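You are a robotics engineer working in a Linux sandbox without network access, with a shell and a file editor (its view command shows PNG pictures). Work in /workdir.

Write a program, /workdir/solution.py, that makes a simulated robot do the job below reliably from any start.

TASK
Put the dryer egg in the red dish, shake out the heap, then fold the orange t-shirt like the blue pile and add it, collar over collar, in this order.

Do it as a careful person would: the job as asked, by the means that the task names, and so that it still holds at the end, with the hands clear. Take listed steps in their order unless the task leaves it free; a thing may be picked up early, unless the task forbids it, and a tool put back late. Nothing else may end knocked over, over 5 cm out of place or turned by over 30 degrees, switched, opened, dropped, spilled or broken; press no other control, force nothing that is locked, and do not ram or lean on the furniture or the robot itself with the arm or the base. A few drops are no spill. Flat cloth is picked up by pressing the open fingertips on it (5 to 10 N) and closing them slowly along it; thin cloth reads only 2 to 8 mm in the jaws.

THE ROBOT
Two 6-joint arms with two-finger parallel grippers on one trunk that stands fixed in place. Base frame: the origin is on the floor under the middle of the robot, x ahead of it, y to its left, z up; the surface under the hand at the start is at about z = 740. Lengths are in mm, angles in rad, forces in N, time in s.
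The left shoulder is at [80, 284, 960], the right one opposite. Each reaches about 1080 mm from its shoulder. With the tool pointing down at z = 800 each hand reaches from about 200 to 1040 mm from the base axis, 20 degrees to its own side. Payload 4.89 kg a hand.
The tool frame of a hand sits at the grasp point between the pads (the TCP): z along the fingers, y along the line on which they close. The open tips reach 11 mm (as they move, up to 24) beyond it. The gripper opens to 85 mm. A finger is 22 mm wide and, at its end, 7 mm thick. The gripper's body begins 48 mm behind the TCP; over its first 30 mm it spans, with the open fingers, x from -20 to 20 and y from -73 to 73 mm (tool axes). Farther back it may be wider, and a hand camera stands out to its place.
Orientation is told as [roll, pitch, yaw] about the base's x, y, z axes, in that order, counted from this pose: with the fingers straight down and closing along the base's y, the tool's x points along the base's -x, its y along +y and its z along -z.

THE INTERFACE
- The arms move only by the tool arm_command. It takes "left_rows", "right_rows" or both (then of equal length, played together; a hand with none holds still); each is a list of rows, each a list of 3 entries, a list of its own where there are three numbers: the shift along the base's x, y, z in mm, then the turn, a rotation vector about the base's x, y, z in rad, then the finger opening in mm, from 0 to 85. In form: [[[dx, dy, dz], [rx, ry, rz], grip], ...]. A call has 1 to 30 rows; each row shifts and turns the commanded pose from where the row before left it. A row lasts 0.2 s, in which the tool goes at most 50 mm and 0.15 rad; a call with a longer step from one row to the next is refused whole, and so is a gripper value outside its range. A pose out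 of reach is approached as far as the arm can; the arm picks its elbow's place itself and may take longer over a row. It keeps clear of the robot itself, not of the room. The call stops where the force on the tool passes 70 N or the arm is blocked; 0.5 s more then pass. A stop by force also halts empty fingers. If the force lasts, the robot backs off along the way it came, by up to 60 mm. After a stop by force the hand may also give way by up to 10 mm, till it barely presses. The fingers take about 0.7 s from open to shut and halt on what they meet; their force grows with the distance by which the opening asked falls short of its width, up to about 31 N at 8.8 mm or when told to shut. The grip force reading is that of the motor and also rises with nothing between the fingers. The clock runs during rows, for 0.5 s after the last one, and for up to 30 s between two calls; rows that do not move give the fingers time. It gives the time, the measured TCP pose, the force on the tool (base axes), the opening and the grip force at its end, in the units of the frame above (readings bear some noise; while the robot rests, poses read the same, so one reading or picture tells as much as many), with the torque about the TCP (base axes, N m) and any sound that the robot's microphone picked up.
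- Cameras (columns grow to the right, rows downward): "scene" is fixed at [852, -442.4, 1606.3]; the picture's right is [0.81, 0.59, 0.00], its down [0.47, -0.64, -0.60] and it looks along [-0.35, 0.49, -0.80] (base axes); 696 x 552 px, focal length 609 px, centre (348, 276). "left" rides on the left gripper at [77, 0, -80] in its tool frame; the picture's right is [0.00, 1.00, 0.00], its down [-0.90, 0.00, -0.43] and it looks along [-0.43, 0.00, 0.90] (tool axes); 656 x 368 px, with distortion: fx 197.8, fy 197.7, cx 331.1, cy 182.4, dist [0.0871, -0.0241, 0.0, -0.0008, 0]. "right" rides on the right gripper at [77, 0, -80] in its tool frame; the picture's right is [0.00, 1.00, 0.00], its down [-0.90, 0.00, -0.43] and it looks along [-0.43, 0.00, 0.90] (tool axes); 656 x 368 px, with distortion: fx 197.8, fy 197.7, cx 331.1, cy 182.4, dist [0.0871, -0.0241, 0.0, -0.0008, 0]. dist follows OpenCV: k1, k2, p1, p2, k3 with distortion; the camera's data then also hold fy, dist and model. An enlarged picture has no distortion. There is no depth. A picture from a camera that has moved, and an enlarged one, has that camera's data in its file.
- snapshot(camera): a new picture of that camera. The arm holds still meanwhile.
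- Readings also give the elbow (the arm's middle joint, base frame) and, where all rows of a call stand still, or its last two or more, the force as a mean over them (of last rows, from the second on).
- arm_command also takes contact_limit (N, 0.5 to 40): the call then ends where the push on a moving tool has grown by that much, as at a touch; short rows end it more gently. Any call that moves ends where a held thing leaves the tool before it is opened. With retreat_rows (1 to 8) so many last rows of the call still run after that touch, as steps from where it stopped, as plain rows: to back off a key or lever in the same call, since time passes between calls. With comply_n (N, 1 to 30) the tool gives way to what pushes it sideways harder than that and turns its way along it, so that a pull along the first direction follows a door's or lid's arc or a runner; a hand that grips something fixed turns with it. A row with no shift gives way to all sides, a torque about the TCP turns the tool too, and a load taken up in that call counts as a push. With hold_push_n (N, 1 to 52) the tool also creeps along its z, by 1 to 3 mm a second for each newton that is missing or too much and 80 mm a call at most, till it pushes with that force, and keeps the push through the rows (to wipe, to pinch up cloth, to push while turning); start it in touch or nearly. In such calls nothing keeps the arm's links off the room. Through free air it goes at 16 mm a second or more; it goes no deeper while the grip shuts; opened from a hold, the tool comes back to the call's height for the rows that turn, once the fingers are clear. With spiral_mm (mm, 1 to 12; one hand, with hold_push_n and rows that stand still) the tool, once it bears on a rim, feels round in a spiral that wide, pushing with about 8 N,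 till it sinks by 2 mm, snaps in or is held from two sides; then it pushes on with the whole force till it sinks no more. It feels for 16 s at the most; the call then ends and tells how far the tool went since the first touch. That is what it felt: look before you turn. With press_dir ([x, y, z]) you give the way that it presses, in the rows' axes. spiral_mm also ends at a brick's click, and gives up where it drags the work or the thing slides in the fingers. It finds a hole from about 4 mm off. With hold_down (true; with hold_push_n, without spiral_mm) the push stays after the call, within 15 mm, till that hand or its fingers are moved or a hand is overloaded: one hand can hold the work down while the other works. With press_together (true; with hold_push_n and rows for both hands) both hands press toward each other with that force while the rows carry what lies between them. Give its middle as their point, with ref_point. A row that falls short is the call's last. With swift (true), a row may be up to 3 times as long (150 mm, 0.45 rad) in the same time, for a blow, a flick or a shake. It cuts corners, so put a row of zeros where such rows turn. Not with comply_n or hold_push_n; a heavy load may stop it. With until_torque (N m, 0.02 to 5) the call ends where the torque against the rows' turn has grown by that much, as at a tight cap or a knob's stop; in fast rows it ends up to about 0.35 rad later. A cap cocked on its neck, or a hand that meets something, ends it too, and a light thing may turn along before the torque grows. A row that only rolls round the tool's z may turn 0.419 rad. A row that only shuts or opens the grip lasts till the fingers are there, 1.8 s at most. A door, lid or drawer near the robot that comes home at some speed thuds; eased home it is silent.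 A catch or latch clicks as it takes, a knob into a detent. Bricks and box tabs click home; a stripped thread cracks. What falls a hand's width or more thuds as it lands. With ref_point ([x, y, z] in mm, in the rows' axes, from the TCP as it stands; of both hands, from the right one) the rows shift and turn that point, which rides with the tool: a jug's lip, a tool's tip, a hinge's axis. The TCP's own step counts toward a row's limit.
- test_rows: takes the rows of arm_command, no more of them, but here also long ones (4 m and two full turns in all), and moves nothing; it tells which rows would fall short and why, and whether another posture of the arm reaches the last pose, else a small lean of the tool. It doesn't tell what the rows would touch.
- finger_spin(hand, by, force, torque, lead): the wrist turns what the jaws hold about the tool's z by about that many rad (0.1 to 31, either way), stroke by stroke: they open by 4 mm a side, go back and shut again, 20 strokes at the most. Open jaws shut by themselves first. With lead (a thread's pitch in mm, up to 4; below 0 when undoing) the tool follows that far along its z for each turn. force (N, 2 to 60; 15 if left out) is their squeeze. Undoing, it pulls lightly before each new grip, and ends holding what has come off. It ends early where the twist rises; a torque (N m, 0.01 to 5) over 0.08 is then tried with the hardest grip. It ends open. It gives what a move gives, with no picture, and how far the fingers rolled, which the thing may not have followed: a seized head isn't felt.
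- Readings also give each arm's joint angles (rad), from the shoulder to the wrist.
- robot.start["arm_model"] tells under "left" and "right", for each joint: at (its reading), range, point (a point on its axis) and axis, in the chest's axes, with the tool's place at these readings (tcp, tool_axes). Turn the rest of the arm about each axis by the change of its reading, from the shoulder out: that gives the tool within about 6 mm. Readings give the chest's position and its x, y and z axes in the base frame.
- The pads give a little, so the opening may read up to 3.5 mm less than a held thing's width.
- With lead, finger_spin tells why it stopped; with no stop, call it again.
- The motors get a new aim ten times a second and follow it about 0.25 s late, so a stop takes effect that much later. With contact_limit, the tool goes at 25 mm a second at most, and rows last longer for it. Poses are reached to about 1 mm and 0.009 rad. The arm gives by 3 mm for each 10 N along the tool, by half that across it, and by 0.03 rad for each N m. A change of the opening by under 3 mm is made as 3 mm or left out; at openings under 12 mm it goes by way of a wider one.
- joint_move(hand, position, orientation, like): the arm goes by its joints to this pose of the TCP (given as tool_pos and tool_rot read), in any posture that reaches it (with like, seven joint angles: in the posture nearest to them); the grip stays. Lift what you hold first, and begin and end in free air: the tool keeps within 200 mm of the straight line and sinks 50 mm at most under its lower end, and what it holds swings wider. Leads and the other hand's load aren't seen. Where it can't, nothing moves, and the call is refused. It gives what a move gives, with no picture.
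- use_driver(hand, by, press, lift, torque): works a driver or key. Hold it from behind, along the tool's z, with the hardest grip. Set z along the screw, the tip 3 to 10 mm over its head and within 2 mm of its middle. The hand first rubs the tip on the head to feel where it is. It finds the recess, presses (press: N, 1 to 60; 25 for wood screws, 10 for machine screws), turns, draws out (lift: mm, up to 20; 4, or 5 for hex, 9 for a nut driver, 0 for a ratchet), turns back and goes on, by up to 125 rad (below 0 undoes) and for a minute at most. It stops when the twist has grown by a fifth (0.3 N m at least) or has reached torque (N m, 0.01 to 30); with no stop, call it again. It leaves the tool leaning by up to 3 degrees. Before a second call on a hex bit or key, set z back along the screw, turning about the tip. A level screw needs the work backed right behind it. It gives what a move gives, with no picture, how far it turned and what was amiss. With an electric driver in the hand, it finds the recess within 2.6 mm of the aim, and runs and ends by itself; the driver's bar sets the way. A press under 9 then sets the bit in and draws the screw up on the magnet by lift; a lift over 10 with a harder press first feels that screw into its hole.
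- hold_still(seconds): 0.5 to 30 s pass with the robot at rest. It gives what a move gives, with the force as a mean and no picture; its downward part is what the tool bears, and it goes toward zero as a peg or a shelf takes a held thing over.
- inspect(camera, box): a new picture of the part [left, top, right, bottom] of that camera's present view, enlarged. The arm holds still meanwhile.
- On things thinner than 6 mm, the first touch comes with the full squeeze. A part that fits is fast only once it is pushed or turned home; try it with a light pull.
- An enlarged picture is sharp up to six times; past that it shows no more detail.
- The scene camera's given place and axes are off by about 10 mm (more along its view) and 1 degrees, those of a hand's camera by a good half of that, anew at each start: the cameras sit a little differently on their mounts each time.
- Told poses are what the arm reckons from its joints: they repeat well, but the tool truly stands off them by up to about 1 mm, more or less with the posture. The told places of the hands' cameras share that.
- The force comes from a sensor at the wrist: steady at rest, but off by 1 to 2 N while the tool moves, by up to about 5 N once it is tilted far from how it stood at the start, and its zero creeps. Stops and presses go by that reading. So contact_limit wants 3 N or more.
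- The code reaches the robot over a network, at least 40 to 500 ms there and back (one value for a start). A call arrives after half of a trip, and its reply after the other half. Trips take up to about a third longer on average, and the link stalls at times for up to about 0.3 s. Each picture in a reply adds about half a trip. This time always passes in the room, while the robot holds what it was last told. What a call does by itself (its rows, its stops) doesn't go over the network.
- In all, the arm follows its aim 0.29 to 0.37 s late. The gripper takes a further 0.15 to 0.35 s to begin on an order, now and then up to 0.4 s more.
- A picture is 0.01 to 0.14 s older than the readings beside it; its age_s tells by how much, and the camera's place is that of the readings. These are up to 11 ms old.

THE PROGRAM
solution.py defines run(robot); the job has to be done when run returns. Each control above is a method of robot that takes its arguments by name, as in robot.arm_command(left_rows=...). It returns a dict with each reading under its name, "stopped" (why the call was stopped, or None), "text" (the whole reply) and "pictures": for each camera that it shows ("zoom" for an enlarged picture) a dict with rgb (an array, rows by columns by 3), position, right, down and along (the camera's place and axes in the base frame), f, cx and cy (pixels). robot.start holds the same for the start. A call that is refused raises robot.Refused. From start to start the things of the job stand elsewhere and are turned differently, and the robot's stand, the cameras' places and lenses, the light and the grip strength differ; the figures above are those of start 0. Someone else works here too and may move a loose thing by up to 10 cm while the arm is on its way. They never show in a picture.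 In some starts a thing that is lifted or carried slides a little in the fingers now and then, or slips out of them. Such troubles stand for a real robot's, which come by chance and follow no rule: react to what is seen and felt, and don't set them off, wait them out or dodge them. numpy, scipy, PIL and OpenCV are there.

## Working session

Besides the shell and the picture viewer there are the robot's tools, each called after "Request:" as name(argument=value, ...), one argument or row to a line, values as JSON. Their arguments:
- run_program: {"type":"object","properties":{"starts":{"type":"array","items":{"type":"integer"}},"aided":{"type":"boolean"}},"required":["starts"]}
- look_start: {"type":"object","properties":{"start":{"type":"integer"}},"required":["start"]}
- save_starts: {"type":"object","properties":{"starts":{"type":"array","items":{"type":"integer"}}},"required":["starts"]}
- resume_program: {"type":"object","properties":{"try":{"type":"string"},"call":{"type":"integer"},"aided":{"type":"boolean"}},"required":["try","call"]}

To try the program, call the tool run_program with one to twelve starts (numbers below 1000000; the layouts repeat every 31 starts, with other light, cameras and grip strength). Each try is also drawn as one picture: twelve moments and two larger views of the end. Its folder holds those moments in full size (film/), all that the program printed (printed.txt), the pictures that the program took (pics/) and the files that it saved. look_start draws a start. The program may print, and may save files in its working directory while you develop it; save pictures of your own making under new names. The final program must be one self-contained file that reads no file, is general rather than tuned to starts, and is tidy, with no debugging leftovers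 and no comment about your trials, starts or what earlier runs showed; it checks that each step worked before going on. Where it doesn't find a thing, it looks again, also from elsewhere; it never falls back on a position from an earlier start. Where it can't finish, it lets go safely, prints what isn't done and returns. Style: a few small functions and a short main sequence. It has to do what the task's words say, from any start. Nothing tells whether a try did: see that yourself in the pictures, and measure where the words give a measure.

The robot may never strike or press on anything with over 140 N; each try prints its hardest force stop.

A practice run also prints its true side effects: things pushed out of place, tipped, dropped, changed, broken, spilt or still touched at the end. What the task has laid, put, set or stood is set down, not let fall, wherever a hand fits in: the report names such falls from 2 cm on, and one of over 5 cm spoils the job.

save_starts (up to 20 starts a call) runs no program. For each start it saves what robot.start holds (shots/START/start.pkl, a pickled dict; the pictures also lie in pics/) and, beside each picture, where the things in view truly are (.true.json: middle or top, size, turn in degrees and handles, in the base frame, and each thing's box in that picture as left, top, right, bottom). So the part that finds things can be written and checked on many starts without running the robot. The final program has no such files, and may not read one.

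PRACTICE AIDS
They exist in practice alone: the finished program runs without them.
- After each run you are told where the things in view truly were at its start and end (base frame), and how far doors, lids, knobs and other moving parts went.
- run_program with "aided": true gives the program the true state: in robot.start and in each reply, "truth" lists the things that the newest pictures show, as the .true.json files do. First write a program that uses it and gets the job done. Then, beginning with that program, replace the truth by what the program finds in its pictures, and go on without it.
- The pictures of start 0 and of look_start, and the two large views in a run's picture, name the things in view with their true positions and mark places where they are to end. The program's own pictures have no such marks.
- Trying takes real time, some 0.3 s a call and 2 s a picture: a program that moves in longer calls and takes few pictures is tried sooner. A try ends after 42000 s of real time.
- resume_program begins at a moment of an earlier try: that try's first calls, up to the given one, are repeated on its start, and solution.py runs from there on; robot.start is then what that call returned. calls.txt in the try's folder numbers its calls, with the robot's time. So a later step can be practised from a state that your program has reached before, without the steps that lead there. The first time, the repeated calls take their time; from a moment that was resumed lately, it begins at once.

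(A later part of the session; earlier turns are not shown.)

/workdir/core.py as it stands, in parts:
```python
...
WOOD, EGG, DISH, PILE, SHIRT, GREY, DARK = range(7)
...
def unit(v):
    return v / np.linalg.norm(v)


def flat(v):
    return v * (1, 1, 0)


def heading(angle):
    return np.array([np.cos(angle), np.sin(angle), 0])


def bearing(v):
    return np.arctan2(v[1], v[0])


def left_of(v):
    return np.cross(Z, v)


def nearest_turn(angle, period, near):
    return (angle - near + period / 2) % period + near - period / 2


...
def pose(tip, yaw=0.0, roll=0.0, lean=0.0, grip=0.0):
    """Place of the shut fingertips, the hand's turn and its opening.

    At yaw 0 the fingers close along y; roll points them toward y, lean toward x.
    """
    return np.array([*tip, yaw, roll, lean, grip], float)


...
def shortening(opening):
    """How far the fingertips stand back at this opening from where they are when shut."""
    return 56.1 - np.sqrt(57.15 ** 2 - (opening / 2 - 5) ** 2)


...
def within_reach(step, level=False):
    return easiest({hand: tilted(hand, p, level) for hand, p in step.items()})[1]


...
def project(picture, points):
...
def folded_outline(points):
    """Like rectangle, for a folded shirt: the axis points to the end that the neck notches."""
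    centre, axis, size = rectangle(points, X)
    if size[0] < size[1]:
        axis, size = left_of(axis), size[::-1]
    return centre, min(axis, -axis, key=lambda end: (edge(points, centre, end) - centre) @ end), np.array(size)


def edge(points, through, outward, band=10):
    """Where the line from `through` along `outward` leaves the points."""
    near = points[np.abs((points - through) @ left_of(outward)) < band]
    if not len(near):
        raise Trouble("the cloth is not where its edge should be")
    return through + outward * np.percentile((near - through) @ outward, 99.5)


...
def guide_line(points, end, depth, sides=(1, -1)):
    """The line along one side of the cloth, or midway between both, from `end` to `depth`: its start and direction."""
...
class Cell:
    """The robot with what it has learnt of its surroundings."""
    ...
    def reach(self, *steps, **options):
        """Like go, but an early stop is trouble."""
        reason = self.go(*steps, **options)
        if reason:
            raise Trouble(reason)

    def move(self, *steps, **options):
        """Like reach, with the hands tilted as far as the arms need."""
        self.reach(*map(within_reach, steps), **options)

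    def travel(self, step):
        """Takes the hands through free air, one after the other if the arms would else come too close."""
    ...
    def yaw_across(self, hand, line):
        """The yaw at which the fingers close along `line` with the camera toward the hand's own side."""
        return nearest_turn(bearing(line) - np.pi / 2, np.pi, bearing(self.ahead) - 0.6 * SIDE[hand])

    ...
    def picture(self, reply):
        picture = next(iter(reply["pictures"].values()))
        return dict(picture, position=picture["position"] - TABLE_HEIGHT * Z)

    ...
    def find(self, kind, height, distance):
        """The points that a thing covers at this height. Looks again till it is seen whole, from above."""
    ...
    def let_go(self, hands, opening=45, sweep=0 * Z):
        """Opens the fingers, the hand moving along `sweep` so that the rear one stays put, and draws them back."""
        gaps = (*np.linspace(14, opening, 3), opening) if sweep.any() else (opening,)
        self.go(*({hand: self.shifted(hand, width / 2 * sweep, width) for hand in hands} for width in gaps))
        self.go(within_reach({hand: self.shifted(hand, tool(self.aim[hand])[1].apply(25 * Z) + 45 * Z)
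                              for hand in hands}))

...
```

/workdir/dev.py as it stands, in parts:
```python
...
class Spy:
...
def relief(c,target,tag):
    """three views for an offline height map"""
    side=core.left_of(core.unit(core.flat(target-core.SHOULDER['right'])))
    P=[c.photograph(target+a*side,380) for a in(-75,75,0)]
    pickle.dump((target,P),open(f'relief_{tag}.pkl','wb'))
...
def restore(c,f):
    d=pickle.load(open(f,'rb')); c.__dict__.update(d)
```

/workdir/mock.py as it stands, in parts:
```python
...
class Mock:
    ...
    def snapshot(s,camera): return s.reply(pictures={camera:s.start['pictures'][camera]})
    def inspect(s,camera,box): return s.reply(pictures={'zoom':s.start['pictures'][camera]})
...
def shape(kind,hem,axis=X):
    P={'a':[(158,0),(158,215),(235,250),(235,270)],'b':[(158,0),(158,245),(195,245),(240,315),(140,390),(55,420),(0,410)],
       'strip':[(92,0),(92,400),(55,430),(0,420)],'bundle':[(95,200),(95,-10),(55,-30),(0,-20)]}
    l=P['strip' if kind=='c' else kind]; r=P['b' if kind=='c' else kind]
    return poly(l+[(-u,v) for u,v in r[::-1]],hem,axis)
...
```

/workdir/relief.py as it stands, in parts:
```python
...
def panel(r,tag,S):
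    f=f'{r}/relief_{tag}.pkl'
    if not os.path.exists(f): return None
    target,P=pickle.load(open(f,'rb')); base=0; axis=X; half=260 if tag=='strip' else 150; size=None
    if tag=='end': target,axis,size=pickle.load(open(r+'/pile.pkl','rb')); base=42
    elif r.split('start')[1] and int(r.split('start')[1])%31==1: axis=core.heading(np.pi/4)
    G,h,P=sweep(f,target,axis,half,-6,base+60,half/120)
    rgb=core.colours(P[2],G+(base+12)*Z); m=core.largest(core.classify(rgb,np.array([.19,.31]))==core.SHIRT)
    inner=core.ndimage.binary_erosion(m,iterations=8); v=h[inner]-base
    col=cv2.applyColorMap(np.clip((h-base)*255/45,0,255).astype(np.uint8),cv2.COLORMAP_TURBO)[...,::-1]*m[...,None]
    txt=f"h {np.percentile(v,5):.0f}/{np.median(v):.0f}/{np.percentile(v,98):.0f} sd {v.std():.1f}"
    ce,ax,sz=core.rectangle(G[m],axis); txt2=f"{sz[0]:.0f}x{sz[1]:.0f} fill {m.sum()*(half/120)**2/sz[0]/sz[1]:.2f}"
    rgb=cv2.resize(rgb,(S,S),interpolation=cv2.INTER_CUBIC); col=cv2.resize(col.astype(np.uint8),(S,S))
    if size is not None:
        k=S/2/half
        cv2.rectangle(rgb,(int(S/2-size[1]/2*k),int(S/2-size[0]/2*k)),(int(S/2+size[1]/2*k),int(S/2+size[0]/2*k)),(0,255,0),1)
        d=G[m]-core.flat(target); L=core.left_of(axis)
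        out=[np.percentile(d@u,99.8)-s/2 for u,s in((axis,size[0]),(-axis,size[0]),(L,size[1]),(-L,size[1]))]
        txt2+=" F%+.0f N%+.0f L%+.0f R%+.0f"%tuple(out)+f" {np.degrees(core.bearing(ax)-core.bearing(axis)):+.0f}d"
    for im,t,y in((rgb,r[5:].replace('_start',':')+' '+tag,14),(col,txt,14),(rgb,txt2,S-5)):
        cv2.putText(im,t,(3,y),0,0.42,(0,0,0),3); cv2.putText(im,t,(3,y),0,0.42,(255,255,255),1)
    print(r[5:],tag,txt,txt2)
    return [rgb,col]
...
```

View /workdir/tmp/v.png

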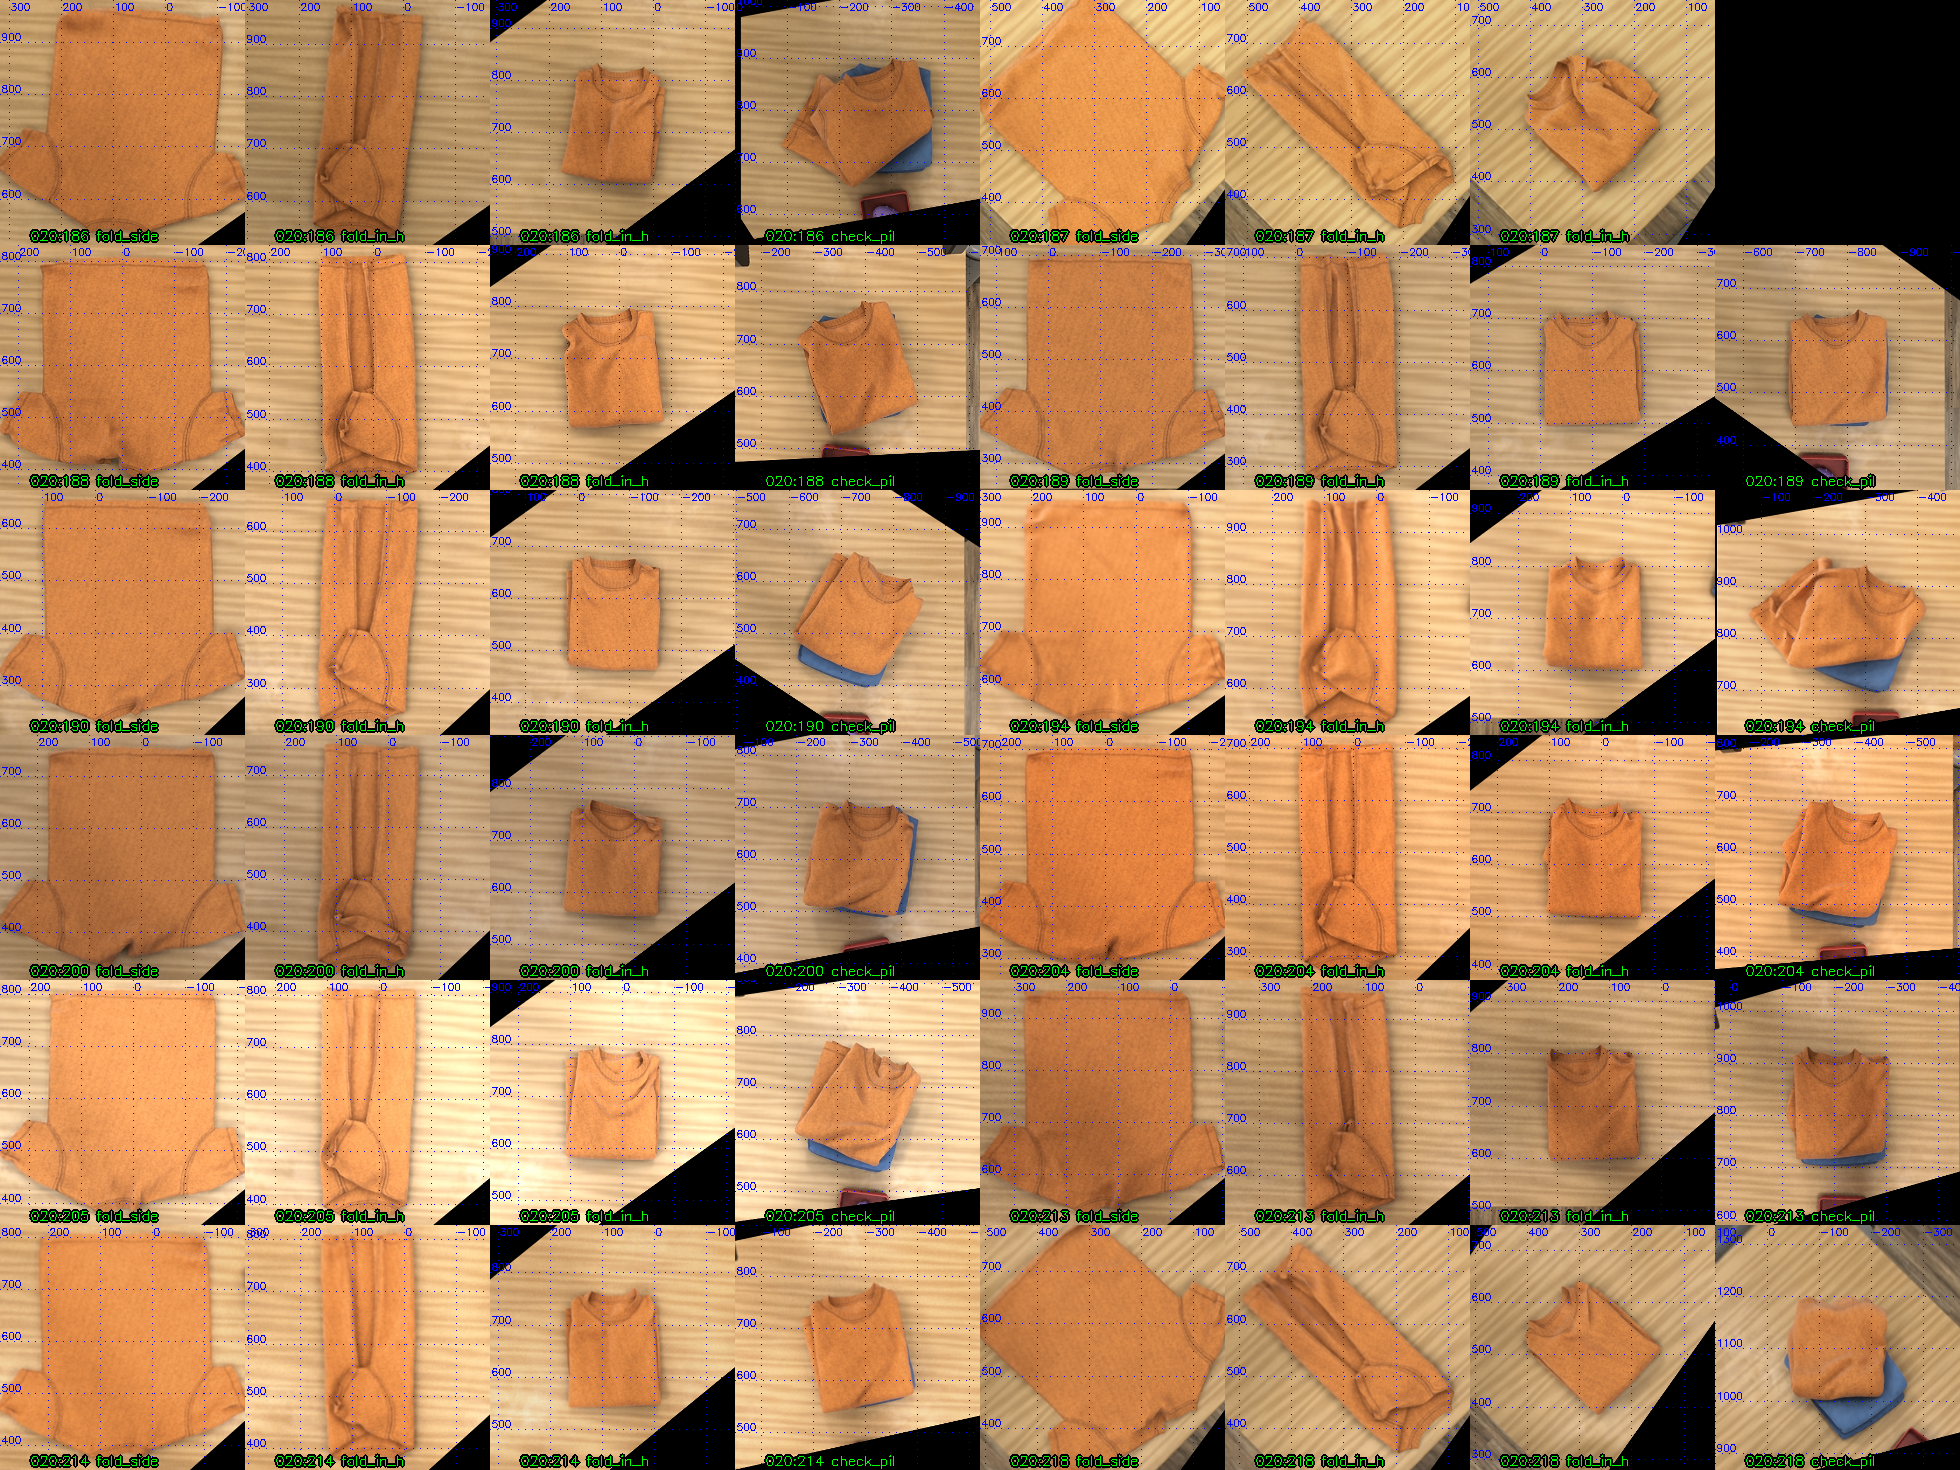

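```bash
cd /workdir && for s in 186 194 190 205 204 188 189 200 213 214 218; do echo "== $s $(head -1 runs/020_start$s/log.txt | sed 's/.*} {//')"; grep "draw_onto" runs/020_start$s/log.txt | grep -v "photograph\|shirt {" | tail -n +3 | sed -E 's/^[0-9]+ \[[^]]*\] //; s/<add_to_pile//' | cut -c1-200 | head -n -1; done; echo; for s in 155 157 180 165 164; do grep "add_to_pile" runs/019_start$s/log.txt | grep -v "photograph\|shirt {" | tail -n 5 | head -3 | sed -E 's/^[0-9]+ \[[^]]*\] //' | cut -c1-100; done
```

```text
== 186 'opening': 60, 'anchored': 0.5, 'at': 100, 'lift': 105, 'tilt': 0.4, 'slant': 0.1}
press_down<pinch<draw_onto R[704  -9 765] r[0.11, 0.0, -0.15] w61.7 F[-1.4  0.   8. ] 
pinch<draw_onto R[707   6 772] r[0.11, -0.0, -0.15] w6.3 F[ 0.5 -1.4 16.6] 
draw_onto R[ 792 -365  817] r[0.4, 0.0, 0.04] w5.6 F[ 0.1  0.8 -1. ] 
let_go<draw_onto R[ 793 -384  816] r[0.4, 0.0, 0.04] w36.0 F[-0.1  0.5 -0.9] 
== 194 'opening': 70, 'anchored': 1, 'at': 100, 'lift': 115, 'tilt': 0.0, 'slant': 0}
press_down<pinch<draw_onto R[709 -26 764] r[0.02, -0.0, -0.01] w72.8 F[-0.7  4.2 13.9] 
press_down<pinch<draw_onto R[710 -27 761] r[0.01, 0.0, -0.01] w72.8 F[0.6 2.2 6.3] 
pinch<draw_onto R[710   7 769] r[0.0, 0.0, -0.01] w24.4 F[-0.7 -1.6 11.6] 
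draw_onto R[ 797 -357  819] r[0.0, 0.0, -0.32] w3.6 F[0.7 1.2 1. ] 
let_go<draw_onto R[ 791 -373  818] r[0.0, 0.0, -0.32] w36.4 F[ 0.3  0.5 -0.8] 
== 190 'opening': 64, 'anchored': 1, 'at': 100, 'lift': 110, 'tilt': 0.2, 'slant': 0.05}
press_down<pinch<draw_onto R[ 573 -153  764] r[0.07, -0.0, -0.01] w66.0 F[-1.5  2.2 16.4] 
press_down<pinch<draw_onto R[ 573 -153  764] r[0.07, -0.0, -0.01] w65.5 F[-1.1  2.  12.3] 
press_down<pinch<draw_onto R[ 573 -154  765] r[0.07, -0.0, -0.01] w65.3 F[-1.   1.  10.5] 
press_down<pinch<draw_onto R[ 573 -154  765] r[0.06, -0.0, -0.01] w65.3 F[-0.5  0.8  9.5] 
pinch<draw_onto R[ 574 -124  773] r[0.05, -0.01, -0.01] w6.8 F[ 0.3 -4.9 20.5] 
draw_onto R[ 503 -787  829] r[0.2, -0.0, -0.33] w6.0 F[0.7 0.6 1.6] 
draw_onto R[ 495 -795  817] r[0.2, -0.0, -0.34] w6.5 F[1.6 2.6 5.1] 
let_go<draw_onto R[ 489 -812  816] r[0.2, -0.0, -0.34] w36.4 F[0.3 0.6 1.1] 
== 205 'opening': 70, 'anchored': 1, 'at': 100, 'lift': 115, 'tilt': 0.0, 'slant': 0}
press_down<pinch<draw_onto R[686 -62 763] r[0.01, -0.0, 0.0] w72.0 F[-1.3  2.9 13.3] 
press_down<pinch<draw_onto R[686 -62 764] r[0.02, -0.0, 0.0] w72.0 F[-0.9  2.4 12.2] 
press_down<pinch<draw_onto R[686 -62 764] r[0.01, 0.0, 0.0] w71.6 F[-0.4  1.6 10.2] 
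press_down<pinch<draw_onto R[686 -63 765] r[0.01, 0.0, 0.0] w71.6 F[-0.2  1.4  9.7] 
pinch<draw_onto R[688 -30 774] r[-0.0, -0.0, 0.0] w6.8 F[ 0.1 -5.1 18.3] 
draw_onto R[ 641 -403  820] r[0.0, 0.0, -0.24] w5.2 F[1.1 1.4 3.6] 
let_go<draw_onto R[ 637 -420  820] r[-0.0, 0.0, -0.24] w36.4 F[0.3 0.9 1.2] 
== 204 'opening': 60, 'anchored': 0.5, 'at': 100, 'lift': 105, 'tilt': 0.4, 'slant': 0.1}
press_down<pinch<draw_onto R[610 -73 763] r[0.1, -0.0, 0.02] w61.5 F[-0.1  0.9  8.7] 
press_down<pinch<draw_onto R[610 -73 764] r[0.1, -0.0, 0.02] w61.1 F[-1.   0.7  7.9] 
pinch<draw_onto R[610 -58 771] r[0.1, -0.01, 0.02] w7.1 F[-0.5 -1.9 17.3] 
draw_onto R[ 558 -450  817] r[0.4, 0.0, -0.18] w6.7 F[-0.6  2.2  1. ] 
let_go<draw_onto R[ 555 -467  817] r[0.39, 0.0, -0.18] w36.3 F[-0.2  0.4 -0.2] 
== 188 'opening': 70, 'anchored': 1, 'at': 100, 'lift': 115, 'tilt': 0.0, 'slant': 0}
press_down<pinch<draw_onto R[683 -66 763] r[0.01, -0.0, 0.07] w72.8 F[-1.7  2.2 10.3] 
press_down<pinch<draw_onto R[684 -67 762] r[0.01, 0.0, 0.08] w72.8 F[-1.6  1.8  7.4] 
pinch<draw_onto R[682 -34 769] r[0.0, -0.0, 0.07] w16.8 F[-0.4 -3.7 13.2] 
draw_onto R[ 671 -447  820] r[0.0, 0.0, 0.16] w6.8 F[-0.2  2.2  1.9] 
let_go<draw_onto R[ 674 -465  818] r[0.0, -0.0, 0.16] w36.4 F[-0.2  0.5 -0.2] 
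== 189 'opening': 64, 'anchored': 1, 'at': 100, 'lift': 110, 'tilt': 0.2, 'slant': 0.05}
press_down<pinch<draw_onto R[ 603 -188  763] r[0.06, -0.0, 0.02] w65.9 F[-1.3  1.3  9.8] 
press_down<pinch<draw_onto R[ 603 -188  763] r[0.06, -0.0, 0.02] w65.9 F[-1.4  0.9 10.1] 
press_down<pinch<draw_onto R[ 603 -188  763] r[0.06, -0.0, 0.02] w65.6 F[-1.7  0.6  8.2] 
pinch<draw_onto R[ 604 -158  771] r[0.05, -0.0, 0.02] w6.4 F[-0.3 -5.4 18.1] 
draw_onto R[ 542 -855  818] r[0.2, 0.0, -0.03] w5.1 F[-0.2  0.8  1. ] 
let_go<draw_onto R[ 542 -873  818] r[0.2, 0.0, -0.02] w36.5 F[ 0.6 -0.1 -0.1] 
== 200 'opening': 64, 'anchored': 1, 'at': 100, 'lift': 110, 'tilt': 0.2, 'slant': 0.05}
press_down<pinch<draw_onto R[661 -43 763] r[0.06, -0.0, -0.05] w66.0 F[-1.8  2.7 10.7] 
press_down<pinch<draw_onto R[661 -43 763] r[0.06, -0.0, -0.05] w65.6 F[-1.7  2.4  9. ] 
pinch<draw_onto R[664 -14 772] r[0.05, -0.0, -0.05] w6.8 F[-0.4 -4.8 19.9] 
draw_onto R[ 594 -393  818] r[0.2, -0.0, -0.17] w5.3 F[0.6 3.4 3.3] 
let_go<draw_onto R[ 592 -411  817] r[0.2, -0.0, -0.16] w36.0 F[0.5 2.  0.8] 
== 213 'opening': 64, 'anchored': 1, 'at': 100, 'lift': 110, 'tilt': 0.2, 'slant': 0.05}
press_down<pinch<draw_onto R[705  53 763] r[0.06, -0.0, 0.03] w65.2 F[-1.6  0.4  9.1] 
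press_down<pinch<draw_onto R[705  54 763] r[0.06, -0.0, 0.03] w65.2 F[-1.6  0.4  8. ] 
pinch<draw_onto R[705  84 771] r[0.05, -0.0, 0.03] w6.8 F[-0.8 -4.9 14.4] 
draw_onto R[ 816 -279  818] r[0.2, 0.0, 0.05] w6.4 F[-0.1  1.1  0.3] 
let_go<draw_onto R[ 817 -298  818] r[0.2, 0.0, 0.05] w35.6 F[-0.3  0.5 -0.8] 
== 214 'opening': 60, 'anchored': 0.5, 'at': 100, 'lift': 105, 'tilt': 0.4, 'slant': 0.1}
press_down<pinch<draw_onto R[654  -5 764] r[0.11, 0.0, 0.06] w61.2 F[-1.4 -0.2 12.3] 
press_down<pinch<draw_onto R[654  -6 764] r[0.11, 0.0, 0.06] w60.8 F[-1.  -0.3 10.5] 
pinch<draw_onto R[655   9 770] r[0.1, -0.01, 0.06] w5.8 F[-1.1 -2.8 16.9] 
draw_onto R[ 676 -366  816] r[0.4, 0.0, 0.2] w5.0 F[0.2 1.1 3.4] 
let_go<draw_onto R[ 680 -385  815] r[0.4, 0.0, 0.2] w36.0 F[0.3 0.3 0.9] 
== 218 'opening': 60, 'anchored': 0.5, 'at': 100, 'lift': 105, 'tilt': 0.4, 'slant': 0.1}
press_down<pinch<draw_onto R[583 222 765] r[0.12, -0.0, 0.83] w60.9 F[-1.2 -1.   7.9] 
pinch<draw_onto R[574 231 772] r[0.1, -0.01, 0.82] w6.3 F[ 2.1 -4.5 14.8] 
draw_onto R[1081 -173  856] r[0.02, -0.92, 0.64] w5.6 F[ 1.8  1.1 -2.2] 
draw_onto R[1090 -219  820] r[-0.05, -0.9, 0.7] w5.6 F[ 1.8  2.  -0.5] 
let_go<draw_onto R[1100 -234  819] r[-0.04, -0.9, 0.69] w36.0 F[ 1.2  1.  -1.1] 

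pinch<add_to_pile<P R[706   4 773] r[0.0, -0.01, 0.06] w9.1 F[ 0.8 -4.  17.5] 
add_to_pile<P R[ 781 -287  866] r[0.0, 0.0, 0.04] w8.9 F[ 0.5  0.4 -0.6] 
add_to_pile<P R[ 784 -352  821] r[0.0, -0.0, 0.04] w8.9 F[-0.1  2.6  2.8] 
pinch<add_to_pile<P R[688 -30 772] r[0.0, -0.0, -0.02] w7.1 F[-0.3 -4.7 15.9] 
add_to_pile<P R[ 652 -385  884] r[0.0, 0.0, 0.17] w6.8 F[-0.2  0.8 -0.8] 
add_to_pile<P R[ 663 -449  820] r[0.0, 0.0, 0.17] w6.8 F[-0.3  0.9  0.7] 
pinch<add_to_pile<P R[712 -50 771] r[0.1, 0.0, 0.0] w6.5 F[-1.5 -1.6 15. ] 
add_to_pile<P R[ 789 -432  868] r[0.4, 0.0, 0.04] w6.1 F[ 0.5  1.1 -0.2] 
add_to_pile<P R[ 792 -496  817] r[0.4, 0.0, 0.04] w6.1 F[0.2 1.4 1.5] 
pinch<add_to_pile<P R[651  -8 767] r[0.01, -0.01, -0.04] w18.4 F[-0.2 -1.3 22.1] 
add_to_pile<P R[ 708 -282  869] r[0.0, -0.0, 0.12] w6.4 F[-0.3 -0.2  0.3] 
add_to_pile<P R[ 715 -347  819] r[0.0, -0.0, 0.13] w6.4 F[-0.2  0.7  1.7] 
pinch<add_to_pile<P R[699 -55 771] r[-0.0, -0.0, -0.02] w4.4 F[ 0.8 -4.1 12.9] 
add_to_pile<P R[ 735 -421  871] r[0.4, 0.0, -0.05] w4.4 F[-0.1  0.  -0.5] 
add_to_pile<P R[ 731 -486  815] r[0.4, 0.0, -0.05] w4.4 F[0.7 0.3 0.8] 
```

```bash
cd /workdir && grep "fold_in_half" runs/020_start187/log.txt | sed -E 's/^[0-9]+ \[[^]]*\] //' | cut -c1-260; python relief.py '020_*' end 245 8
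```

```text
travel<photograph<find<fold_in_half L[ 329  580 1066] r[0.0, 0.0, -0.8] w40.8 F[-0.1 -1.2 -0.2] R[ 477  197 1242] r[0.01, -0.2, 0.97] w85.3 F[ 0.5  0.1 -0.2] 
travel<pinch<fold<fold_in_half L[353 207 895] r[0.01, 0.01, -0.79] w49.0 F[-0.2 -0.2 -0.1] R[462 112 894] r[0.02, 0.0, 2.35] w48.3 F[0.4 0.4 0.5] 
press_down<pinch<fold<fold_in_half L[354 208 788] r[0.0, 0.0, -0.79] w49.0 F[ 0.  -0.8  0.6] R[461 112 787] r[0.02, 0.0, 2.35] w48.3 F[-0.2  0.2  0.5] 
press_down<pinch<fold<fold_in_half L[354 208 765] r[0.01, 0.0, -0.79] w49.0 F[-1.6  0.3  5.2] R[463 113 766] r[0.01, 0.0, 2.35] w49.3 F[-0.1  1.2  8.5] 
pinch<fold<fold_in_half L[356 208 768] r[0.01, -0.0, -0.79] w3.1 F[ 0.7  2.  12.9] R[463 113 768] r[-0.0, 0.0, 2.35] w4.1 F[ 1.3  1.6 12.5] 
fold<fold_in_half L[248 102 774] r[0.0, 0.0, -0.79] w3.1 F[-0.1 -0.3 -0.7] R[356   6 774] r[0.01, 0.0, 2.35] w3.7 F[0.2 0.7 0.3] 
fold<fold_in_half L[404 256 962] r[-0.2, 0.0, -0.79] w3.1 F[ 0.  -0.4 -0.3] R[505 155 953] r[0.21, -0.0, 2.35] w3.7 F[-0.5  0.4  0.6] 
fold<fold_in_half L[530 406 777] r[-0.6, -0.0, -0.79] w3.1 F[-0.1 -1.3  0.8] R[618 288 781] r[0.02, -0.08, 2.35] w3.7 F[-0.2 -0.1  1.4] 
let_go<fold<fold_in_half L[544 420 777] r[-0.6, -0.0, -0.79] w40.5 F[-0.2 -1.4  0.4] R[631 301 781] r[0.02, -0.08, 2.35] w40.5 F[-0.3  0.4  0.6] 
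let_go<fold<fold_in_half L[555 430 843] r[-0.59, -0.0, -0.78] w40.5 F[-0.5 -1.5  0.1] R[631 298 850] r[-0.08, -0.08, 2.36] w40.5 F[ 0.2  0.8 -0.2] 
travel<photograph<find<fold_in_half L[ 330  580 1064] r[0.0, -0.0, -0.8] w40.5 F[-0.3 -0.4 -0.5] R[ 525  269 1071] r[0.02, -0.1, 0.97] w85.3 F[ 0.3  0.  -0.4] 
travel<photograph<find<fold_in_half L[ 330  580 1065] r[0.0, -0.0, -0.8] w56.4 F[-0.6 -0.1  0.1] R[ 454  171 1242] r[0.01, -0.2, 0.98] w85.3 F[-0.2  0.5 -0.3] 
FAILED fold_in_half
020_start186 end h -4/18/33 sd 10.0 222x250 fill 0.71 F-6 N+16 L+61 R-4 +10d
020_start188 end h 12/24/34 sd 6.2 225x188 fill 0.90 F+1 N+11 L+10 R+9 +10d
020_start189 end h 12/26/33 sd 6.0 221x186 fill 0.90 F-2 N-2 L+1 R+3 +2d
020_start190 end h 16/24/36 sd 6.7 209x196 fill 0.88 F+17 N-30 L+13 R+17 -8d
020_start194 end h -2/15/27 sd 9.2 225x251 fill 0.73 F+0 N-4 L+61 R+8 +0d
020_start200 end h 9/27/36 sd 8.4 208x193 fill 0.90 F-6 N-4 L+6 R+4 +3d
020_start204 end h 10/26/36 sd 7.5 214x211 fill 0.84 F+5 N-20 L+19 R+7 +0d
020_start205 end h 12/26/39 sd 7.8 207x195 fill 0.91 F+8 N-18 L+17 R+5 -7d
020_start213 end h 18/28/45 sd 7.6 213x192 fill 0.86 F+6 N-20 L+11 R+6 -6d
020_start214 end h 18/26/33 sd 5.0 223x188 fill 0.91 F+1 N-6 L+6 R-1 +1d
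020_start218 end h 8/26/40 sd 9.6 191x186 fill 0.86 F+35 N-36 L+14 R+28 -42d
```

View /workdir/tmp/v.png

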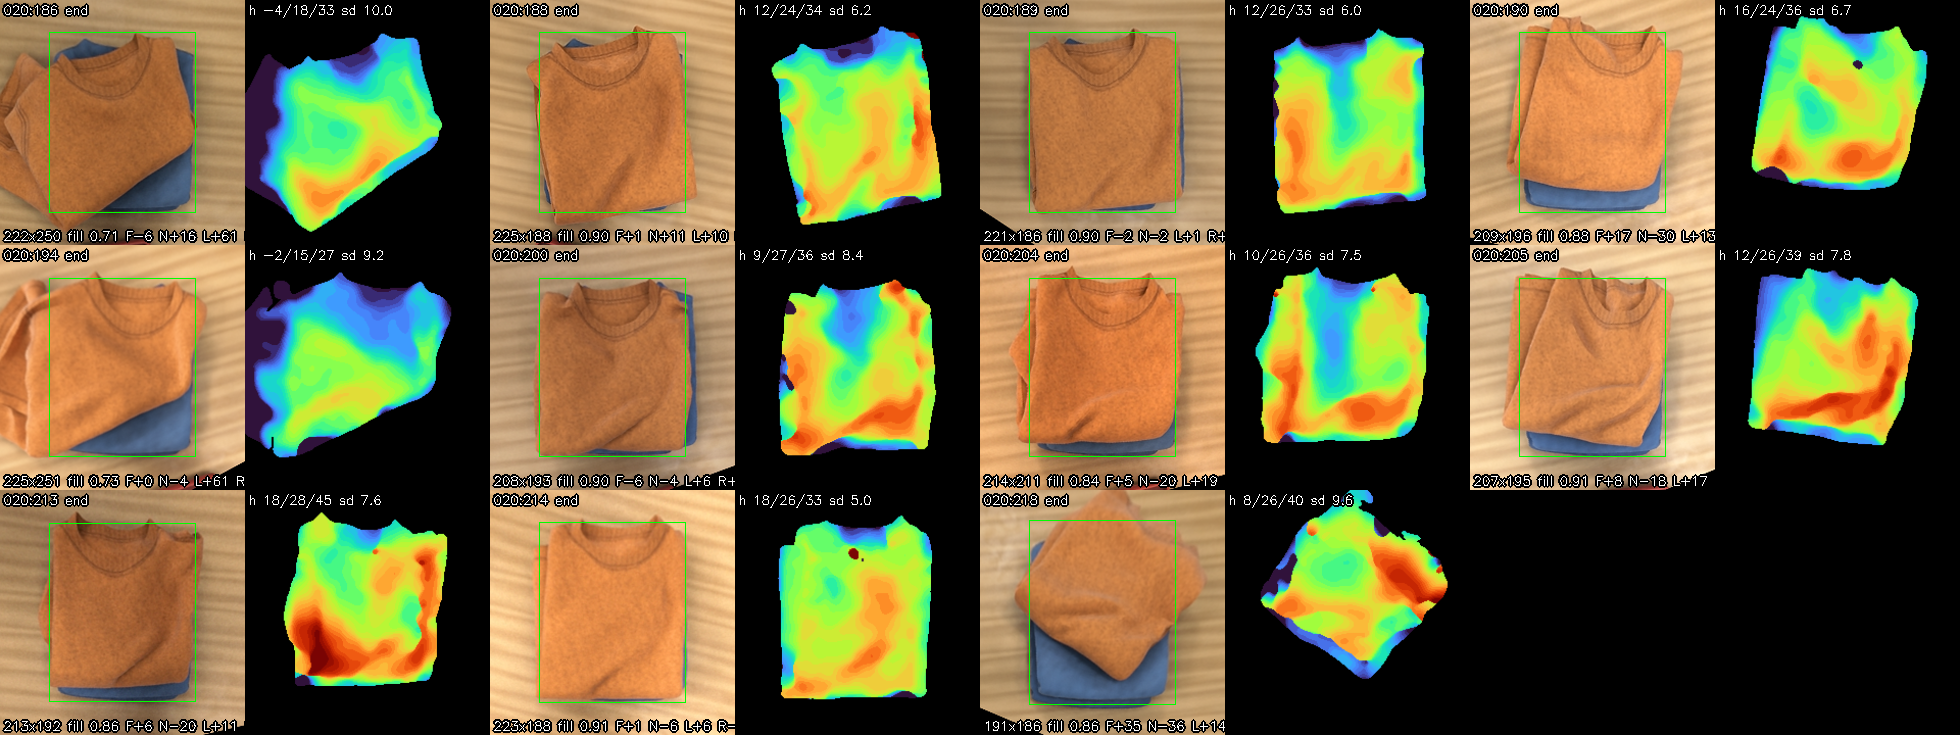

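```bash
cd /workdir && grep KEPT runs/020_start186/log.txt runs/020_start194/log.txt && cp solution.py tmp/driver_full.py && cat > exp.py <<'E'
"""transfer experiments from a kept bundle"""
import pickle,cv2
from core import *
import core,dev
from dev import log
N=[0]
def shot(c,tag):
    N[0]+=1
    r=c.robot.inspect(camera='right',box=[190,90,470,330])['pictures']['zoom']['rgb']
    cv2.imwrite(f'shot_{N[0]}_{tag}.png',r[...,::-1])
def scene(c,tag,target):
    p=c.picture(c.robot.snapshot(camera='scene')); u,v=project(p,target)
    u=int(np.clip(u,100,595)); v=int(np.clip(v,85,466))
    N[0]+=1; r=c.robot.inspect(camera='scene',box=[u-100,v-85,u+100,v+85])['pictures']['zoom']['rgb']
    cv2.imwrite(f'shot_{N[0]}_{tag}.png',r[...,::-1])
def scoop(c,point,yaw,trail,opening=70,deep=40,s0=0.25,s1=0.25,anchored=1,sink=2,rise=0,rows=12,look=True,shove=0):
    sign=left_of(heading(yaw))@trail
    def at(w,k):
        s=s0+(s1-s0)*k
        inner=point+(deep-(1-anchored)*(opening-w)+shove*min(1,3*k))*trail
        outer=inner-w*np.cos(s)*trail+(7*np.sin(s)-sink+rise*k*k)*Z
        return pose(outer+w/2*(np.cos(s)*trail+np.sin(s)*Z)+shortening(w)*(np.sin(s)*trail-np.cos(s)*Z),yaw,sign*s,grip=w)
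    first=within_reach({'right':at(opening,0)},level=True)['right']; extra=first-at(opening,0)
    c.travel(within_reach({'right':first+pose(130*Z)}))
    c.reach({'right':first+pose(40*Z)}); c.reach({'right':first+pose(10*Z)},{'right':first},{'right':first})
    if look: shot(c,'down')
    W=np.linspace(opening,12,rows+1)[1:]; P=[at(w,(opening-w)/(opening-12))+extra for w in W]
    last=at(6,1)+extra; last[6]=0
    if look:
        c.reach(*({'right':p} for p in P[:2*rows//3])); shot(c,'half'); P=P[2*rows//3:]
    c.reach(*({'right':p} for p in P),*[{'right':last}]*3)
    if look: shot(c,'shut')
def transfer(c,grip={},at=100,lift=110,tilt=None,release=36,swerve=0.25,along=6,beyond=16,low=54,look=True,pace=30):
    centre,axis,size=folded_outline(c.find(PILE,34,400))
    cloth,(length,width)=c.find(SHIRT,18,400),c.fold_size
    middle,back=guide_line(cloth,-c.ahead,160); trail,laid=left_of(-back),left_of(axis)
    start=edge(cloth,middle-at*back,-trail)
    yaw,turn=c.yaw_across('right',trail),nearest_turn(bearing(laid)-bearing(trail),2*np.pi,0)
    scoop(c,start,yaw,trail,look=look,**grip); held=grip.get('deep',40); t0=c.aim['right'][4]; tilt=t0 if tilt is None else tilt
    goal=centre+(at+along-length/2)*axis+((start-middle)@trail+held-beyond)*laid
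    start,run_up=flat(c.aim['right'][:3]),width-held+52
    d=start-goal; approach=laid-swerve*(d@axis)/max(100,d@laid-run_up)*axis
    away=unit(goal+run_up*approach-start)
    c.move({'right':pose(start+20*away+30*Z,yaw,(t0+tilt)/2)},{'right':pose(start+60*away+75*Z,yaw+turn/3,tilt)},pace=pace)
    if look: shot(c,'lift'); scene(c,'lift',c.aim['right'][:3])
    P=[{'right':pose(goal+out*approach+up*Z,yaw+turn,tilt)} for out,up in((run_up,85),(run_up-70,lift),(65,lift),(20,(low+lift)/2),(0,low))]
    c.move(*P[:2],pace=pace)
    if look: scene(c,'climb',c.aim['right'][:3]-50*Z)
    c.move(*P[2:],pace=pace)
    if look: scene(c,'laid',c.aim['right'][:3]+40*laid)
    c.let_go(['right'],release,-laid)
    c.places[SHIRT]=centre; pickle.dump((centre,axis,size),open('pile.pkl','wb')); dev.relief(c,centre+55*Z,'end')
E
cat > solution.py <<'E'
import sys,os; sys.path.insert(0,'/workdir')
import dev,exp
from core import *
V={21:dict(grip=dict(opening=60,deep=35,s0=0.1,s1=0.1,anchored=0.75,sink=-3,rise=2),tilt=0.4),
   22:dict(grip=dict(s0=0.25,s1=0.25)),
   23:dict(grip=dict(s0=0.15,s1=0.55)),
   24:dict(grip=dict(opening=60,deep=30,s0=0.8,s1=0.8,shove=8))}
def run(robot):
    n,S=os.path.basename(os.getcwd()).split('_start'); c=Cell(dev.Spy(robot)); dev.restore(c,f'/workdir/runs/020_start{S}/cell_bundle.pkl')
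    exp.transfer(c,**V[int(n)])
E
cat > shots.py <<'E'
"""python shots.py RUNS SIZE: the close-ups of each run in a row, with the end relief"""
import sys,glob,cv2,numpy as np,re,relief
runs=sorted([r for p in sys.argv[1].split(',') for r in glob.glob('runs/'+p)]); S=int(sys.argv[2]); R=[]
for r in runs:
    row=[]
    for f in sorted(glob.glob(r+'/shot_*.png')):
        if len(sys.argv)>3 and not any(k in f for k in sys.argv[3].split(',')): continue
        im=cv2.imread(f); im=cv2.resize(im,(S*im.shape[1]//im.shape[0],S),interpolation=cv2.INTER_AREA); w=(im.shape[1]-S)//2; im=im[:,w:w+S].copy()
        cv2.putText(im,r[5:8]+' '+f.split('_')[-1][:-4],(3,14),0,0.45,(0,255,0),1); row.append(im)
    row+=[x[...,::-1] for x in relief.panel(r,'end',S) or []]; R.append(np.hstack(row))
W=max(x.shape[1] for x in R); cv2.imwrite('tmp/v.png',np.vstack([np.pad(x,((0,0),(0,W-x.shape[1]),(0,0))) for x in R]))
E
python -c "import exp"
```

```text
runs/020_start186/log.txt:KEPT flat after call 76
runs/020_start186/log.txt:KEPT strip after call 108
runs/020_start186/log.txt:KEPT bundle after call 128
runs/020_start194/log.txt:KEPT flat after call 73
runs/020_start194/log.txt:KEPT strip after call 104
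runs/020_start194/log.txt:KEPT bundle after call 124
```

Request:
resume_program(
  try="020_start186",
  call=128,
  aided=true,
)

```text
start 186: the program ran to its end; ended at 280 s after 30 calls; force stops 0; side effects: none; picture: runs/021_start186/film.png
truly, at the start (base frame, mm): dryer egg middle [572.0, -144.0, 761.0], turned 155.0 degrees; egg dish top [585.0, -289.0, 745.0], turned -80.0 degrees; orange t-shirt middle [723.0, 395.0, 771.0], its own corners (two of the hem, then the upper outer ends) [[697.0, 374.0, 748.0], [723.0, 375.0, 741.0], [805.0, 330.0, 741.0], [667.0, 481.0, 742.0]], the middle of its top edge [760.0, 424.0, 742.0], 21% lying open; folded blue t-shirt middle [796.0, -290.0, 771.0], turned -88.0 degrees; red dish middle [585.0, -289.0, 755.0], turned -80.0 degrees; folded blue t-shirt middle [794.0, -286.0, 750.0], turned -90.0 degrees
truly, at the end (base frame, mm): dryer egg middle [587.0, -287.0, 766.0], turned 138.0 degrees; egg dish top [585.0, -289.0, 745.0], turned -80.0 degrees; orange t-shirt middle [780.0, -262.0, 793.0], its own corners (two of the hem, then the upper outer ends) [[851.0, -166.0, 759.0], [867.0, -220.0, 791.0], [794.0, -379.0, 785.0], [818.0, -310.0, 797.0]], the middle of its top edge [886.0, -275.0, 784.0], 28% lying open; folded blue t-shirt middle [796.0, -290.0, 771.0], turned -88.0 degrees; folded blue t-shirt middle [794.0, -286.0, 750.0], turned -90.0 degrees; red dish middle [585.0, -289.0, 755.0], turned -80.0 degrees
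```

Request:
resume_program(
  try="020_start186",
  call=128,
  aided=true,
)

```text
start 186: the program ran to its end; ended at 282 s after 30 calls; force stops 0; side effects: none; picture: runs/022_start186/film.png
truly, at the start (base frame, mm): dryer egg middle [572.0, -144.0, 761.0], turned 155.0 degrees; egg dish top [585.0, -289.0, 745.0], turned -80.0 degrees; orange t-shirt middle [723.0, 395.0, 771.0], its own corners (two of the hem, then the upper outer ends) [[697.0, 374.0, 748.0], [723.0, 375.0, 741.0], [805.0, 330.0, 741.0], [667.0, 481.0, 742.0]], the middle of its top edge [760.0, 424.0, 742.0], 21% lying open; folded blue t-shirt middle [796.0, -290.0, 771.0], turned -88.0 degrees; red dish middle [585.0, -289.0, 755.0], turned -80.0 degrees; folded blue t-shirt middle [794.0, -286.0, 750.0], turned -90.0 degrees
truly, at the end (base frame, mm): dryer egg middle [587.0, -287.0, 766.0], turned 138.0 degrees; egg dish top [585.0, -289.0, 745.0], turned -80.0 degrees; orange t-shirt middle [779.0, -290.0, 794.0], its own corners (two of the hem, then the upper outer ends) [[868.0, -241.0, 791.0], [863.0, -296.0, 792.0], [798.0, -377.0, 802.0], [799.0, -339.0, 799.0]], the middle of its top edge [890.0, -281.0, 783.0], 26% lying open; folded blue t-shirt middle [796.0, -291.0, 771.0], turned -88.0 degrees; folded blue t-shirt middle [794.0, -286.0, 750.0], turned -90.0 degrees; red dish middle [585.0, -289.0, 755.0], turned -80.0 degrees
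```

Request:
resume_program(
  try="020_start186",
  call=128,
  aided=true,
)

```text
start 186: the program ran to its end; ended at 282 s after 30 calls; force stops 0; side effects: none; picture: runs/023_start186/film.png
truly, at the start (base frame, mm): dryer egg middle [572.0, -144.0, 761.0], turned 155.0 degrees; egg dish top [585.0, -289.0, 745.0], turned -80.0 degrees; orange t-shirt middle [723.0, 395.0, 771.0], its own corners (two of the hem, then the upper outer ends) [[697.0, 374.0, 748.0], [723.0, 375.0, 741.0], [805.0, 330.0, 741.0], [667.0, 481.0, 742.0]], the middle of its top edge [760.0, 424.0, 742.0], 21% lying open; folded blue t-shirt middle [796.0, -290.0, 771.0], turned -88.0 degrees; red dish middle [585.0, -289.0, 755.0], turned -80.0 degrees; folded blue t-shirt middle [794.0, -286.0, 750.0], turned -90.0 degrees
truly, at the end (base frame, mm): dryer egg middle [587.0, -287.0, 766.0], turned 138.0 degrees; egg dish top [585.0, -289.0, 745.0], turned -80.0 degrees; orange t-shirt middle [779.0, -295.0, 794.0], its own corners (two of the hem, then the upper outer ends) [[869.0, -247.0, 791.0], [863.0, -302.0, 792.0], [797.0, -386.0, 799.0], [798.0, -346.0, 799.0]], the middle of its top edge [891.0, -288.0, 783.0], 27% lying open; folded blue t-shirt middle [796.0, -290.0, 771.0], turned -88.0 degrees; folded blue t-shirt middle [794.0, -286.0, 750.0], turned -90.0 degrees; red dish middle [585.0, -289.0, 755.0], turned -80.0 degrees
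```

Request:
resume_program(
  try="020_start186",
  call=128,
  aided=true,
)

```text
start 186: the program ran to its end; ended at 283 s after 30 calls; force stops 0; side effects: none; picture: runs/024_start186/film.png
truly, at the start (base frame, mm): dryer egg middle [572.0, -144.0, 761.0], turned 155.0 degrees; egg dish top [585.0, -289.0, 745.0], turned -80.0 degrees; orange t-shirt middle [723.0, 395.0, 771.0], its own corners (two of the hem, then the upper outer ends) [[697.0, 374.0, 748.0], [723.0, 375.0, 741.0], [805.0, 330.0, 741.0], [667.0, 481.0, 742.0]], the middle of its top edge [760.0, 424.0, 742.0], 21% lying open; folded blue t-shirt middle [796.0, -290.0, 771.0], turned -88.0 degrees; red dish middle [585.0, -289.0, 755.0], turned -80.0 degrees; folded blue t-shirt middle [794.0, -286.0, 750.0], turned -90.0 degrees
truly, at the end (base frame, mm): dryer egg middle [587.0, -287.0, 766.0], turned 138.0 degrees; egg dish top [585.0, -289.0, 745.0], turned -80.0 degrees; orange t-shirt middle [781.0, -301.0, 795.0], its own corners (two of the hem, then the upper outer ends) [[871.0, -254.0, 791.0], [866.0, -309.0, 793.0], [797.0, -391.0, 796.0], [798.0, -349.0, 798.0]], the middle of its top edge [892.0, -298.0, 783.0], 26% lying open; folded blue t-shirt middle [796.0, -290.0, 771.0], turned -88.0 degrees; folded blue t-shirt middle [794.0, -286.0, 750.0], turned -90.0 degrees; red dish middle [585.0, -289.0, 755.0], turned -80.0 degrees
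```

```bash
cd /workdir && python shots.py '02[1-4]_*' 220 && for n in 21 22 23 24; do echo == $n; grep "scoop\|transfer" runs/0${n}_start186/log.txt | grep -v "photograph\|travel\|shirt {" | sed -E 's/^[0-9]+ //' | cut -c1-120 | sed -n '2,7p'; done
```

```text
021_start186 end h 12/22/50 sd 11.0 198x224 fill 0.82 F-9 N-7 L+53 R-3 +15d
022_start186 end h 15/24/34 sd 5.6 228x186 fill 0.86 F-0 N+1 L+6 R-2 +2d
023_start186 end h 15/24/34 sd 5.6 225x193 fill 0.86 F-0 N+1 L+5 R+5 +4d
024_start186 end h 16/24/36 sd 6.4 219x192 fill 0.87 F-0 N-3 L-2 R+11 +4d
== 21
== 22
== 23
== 24
```

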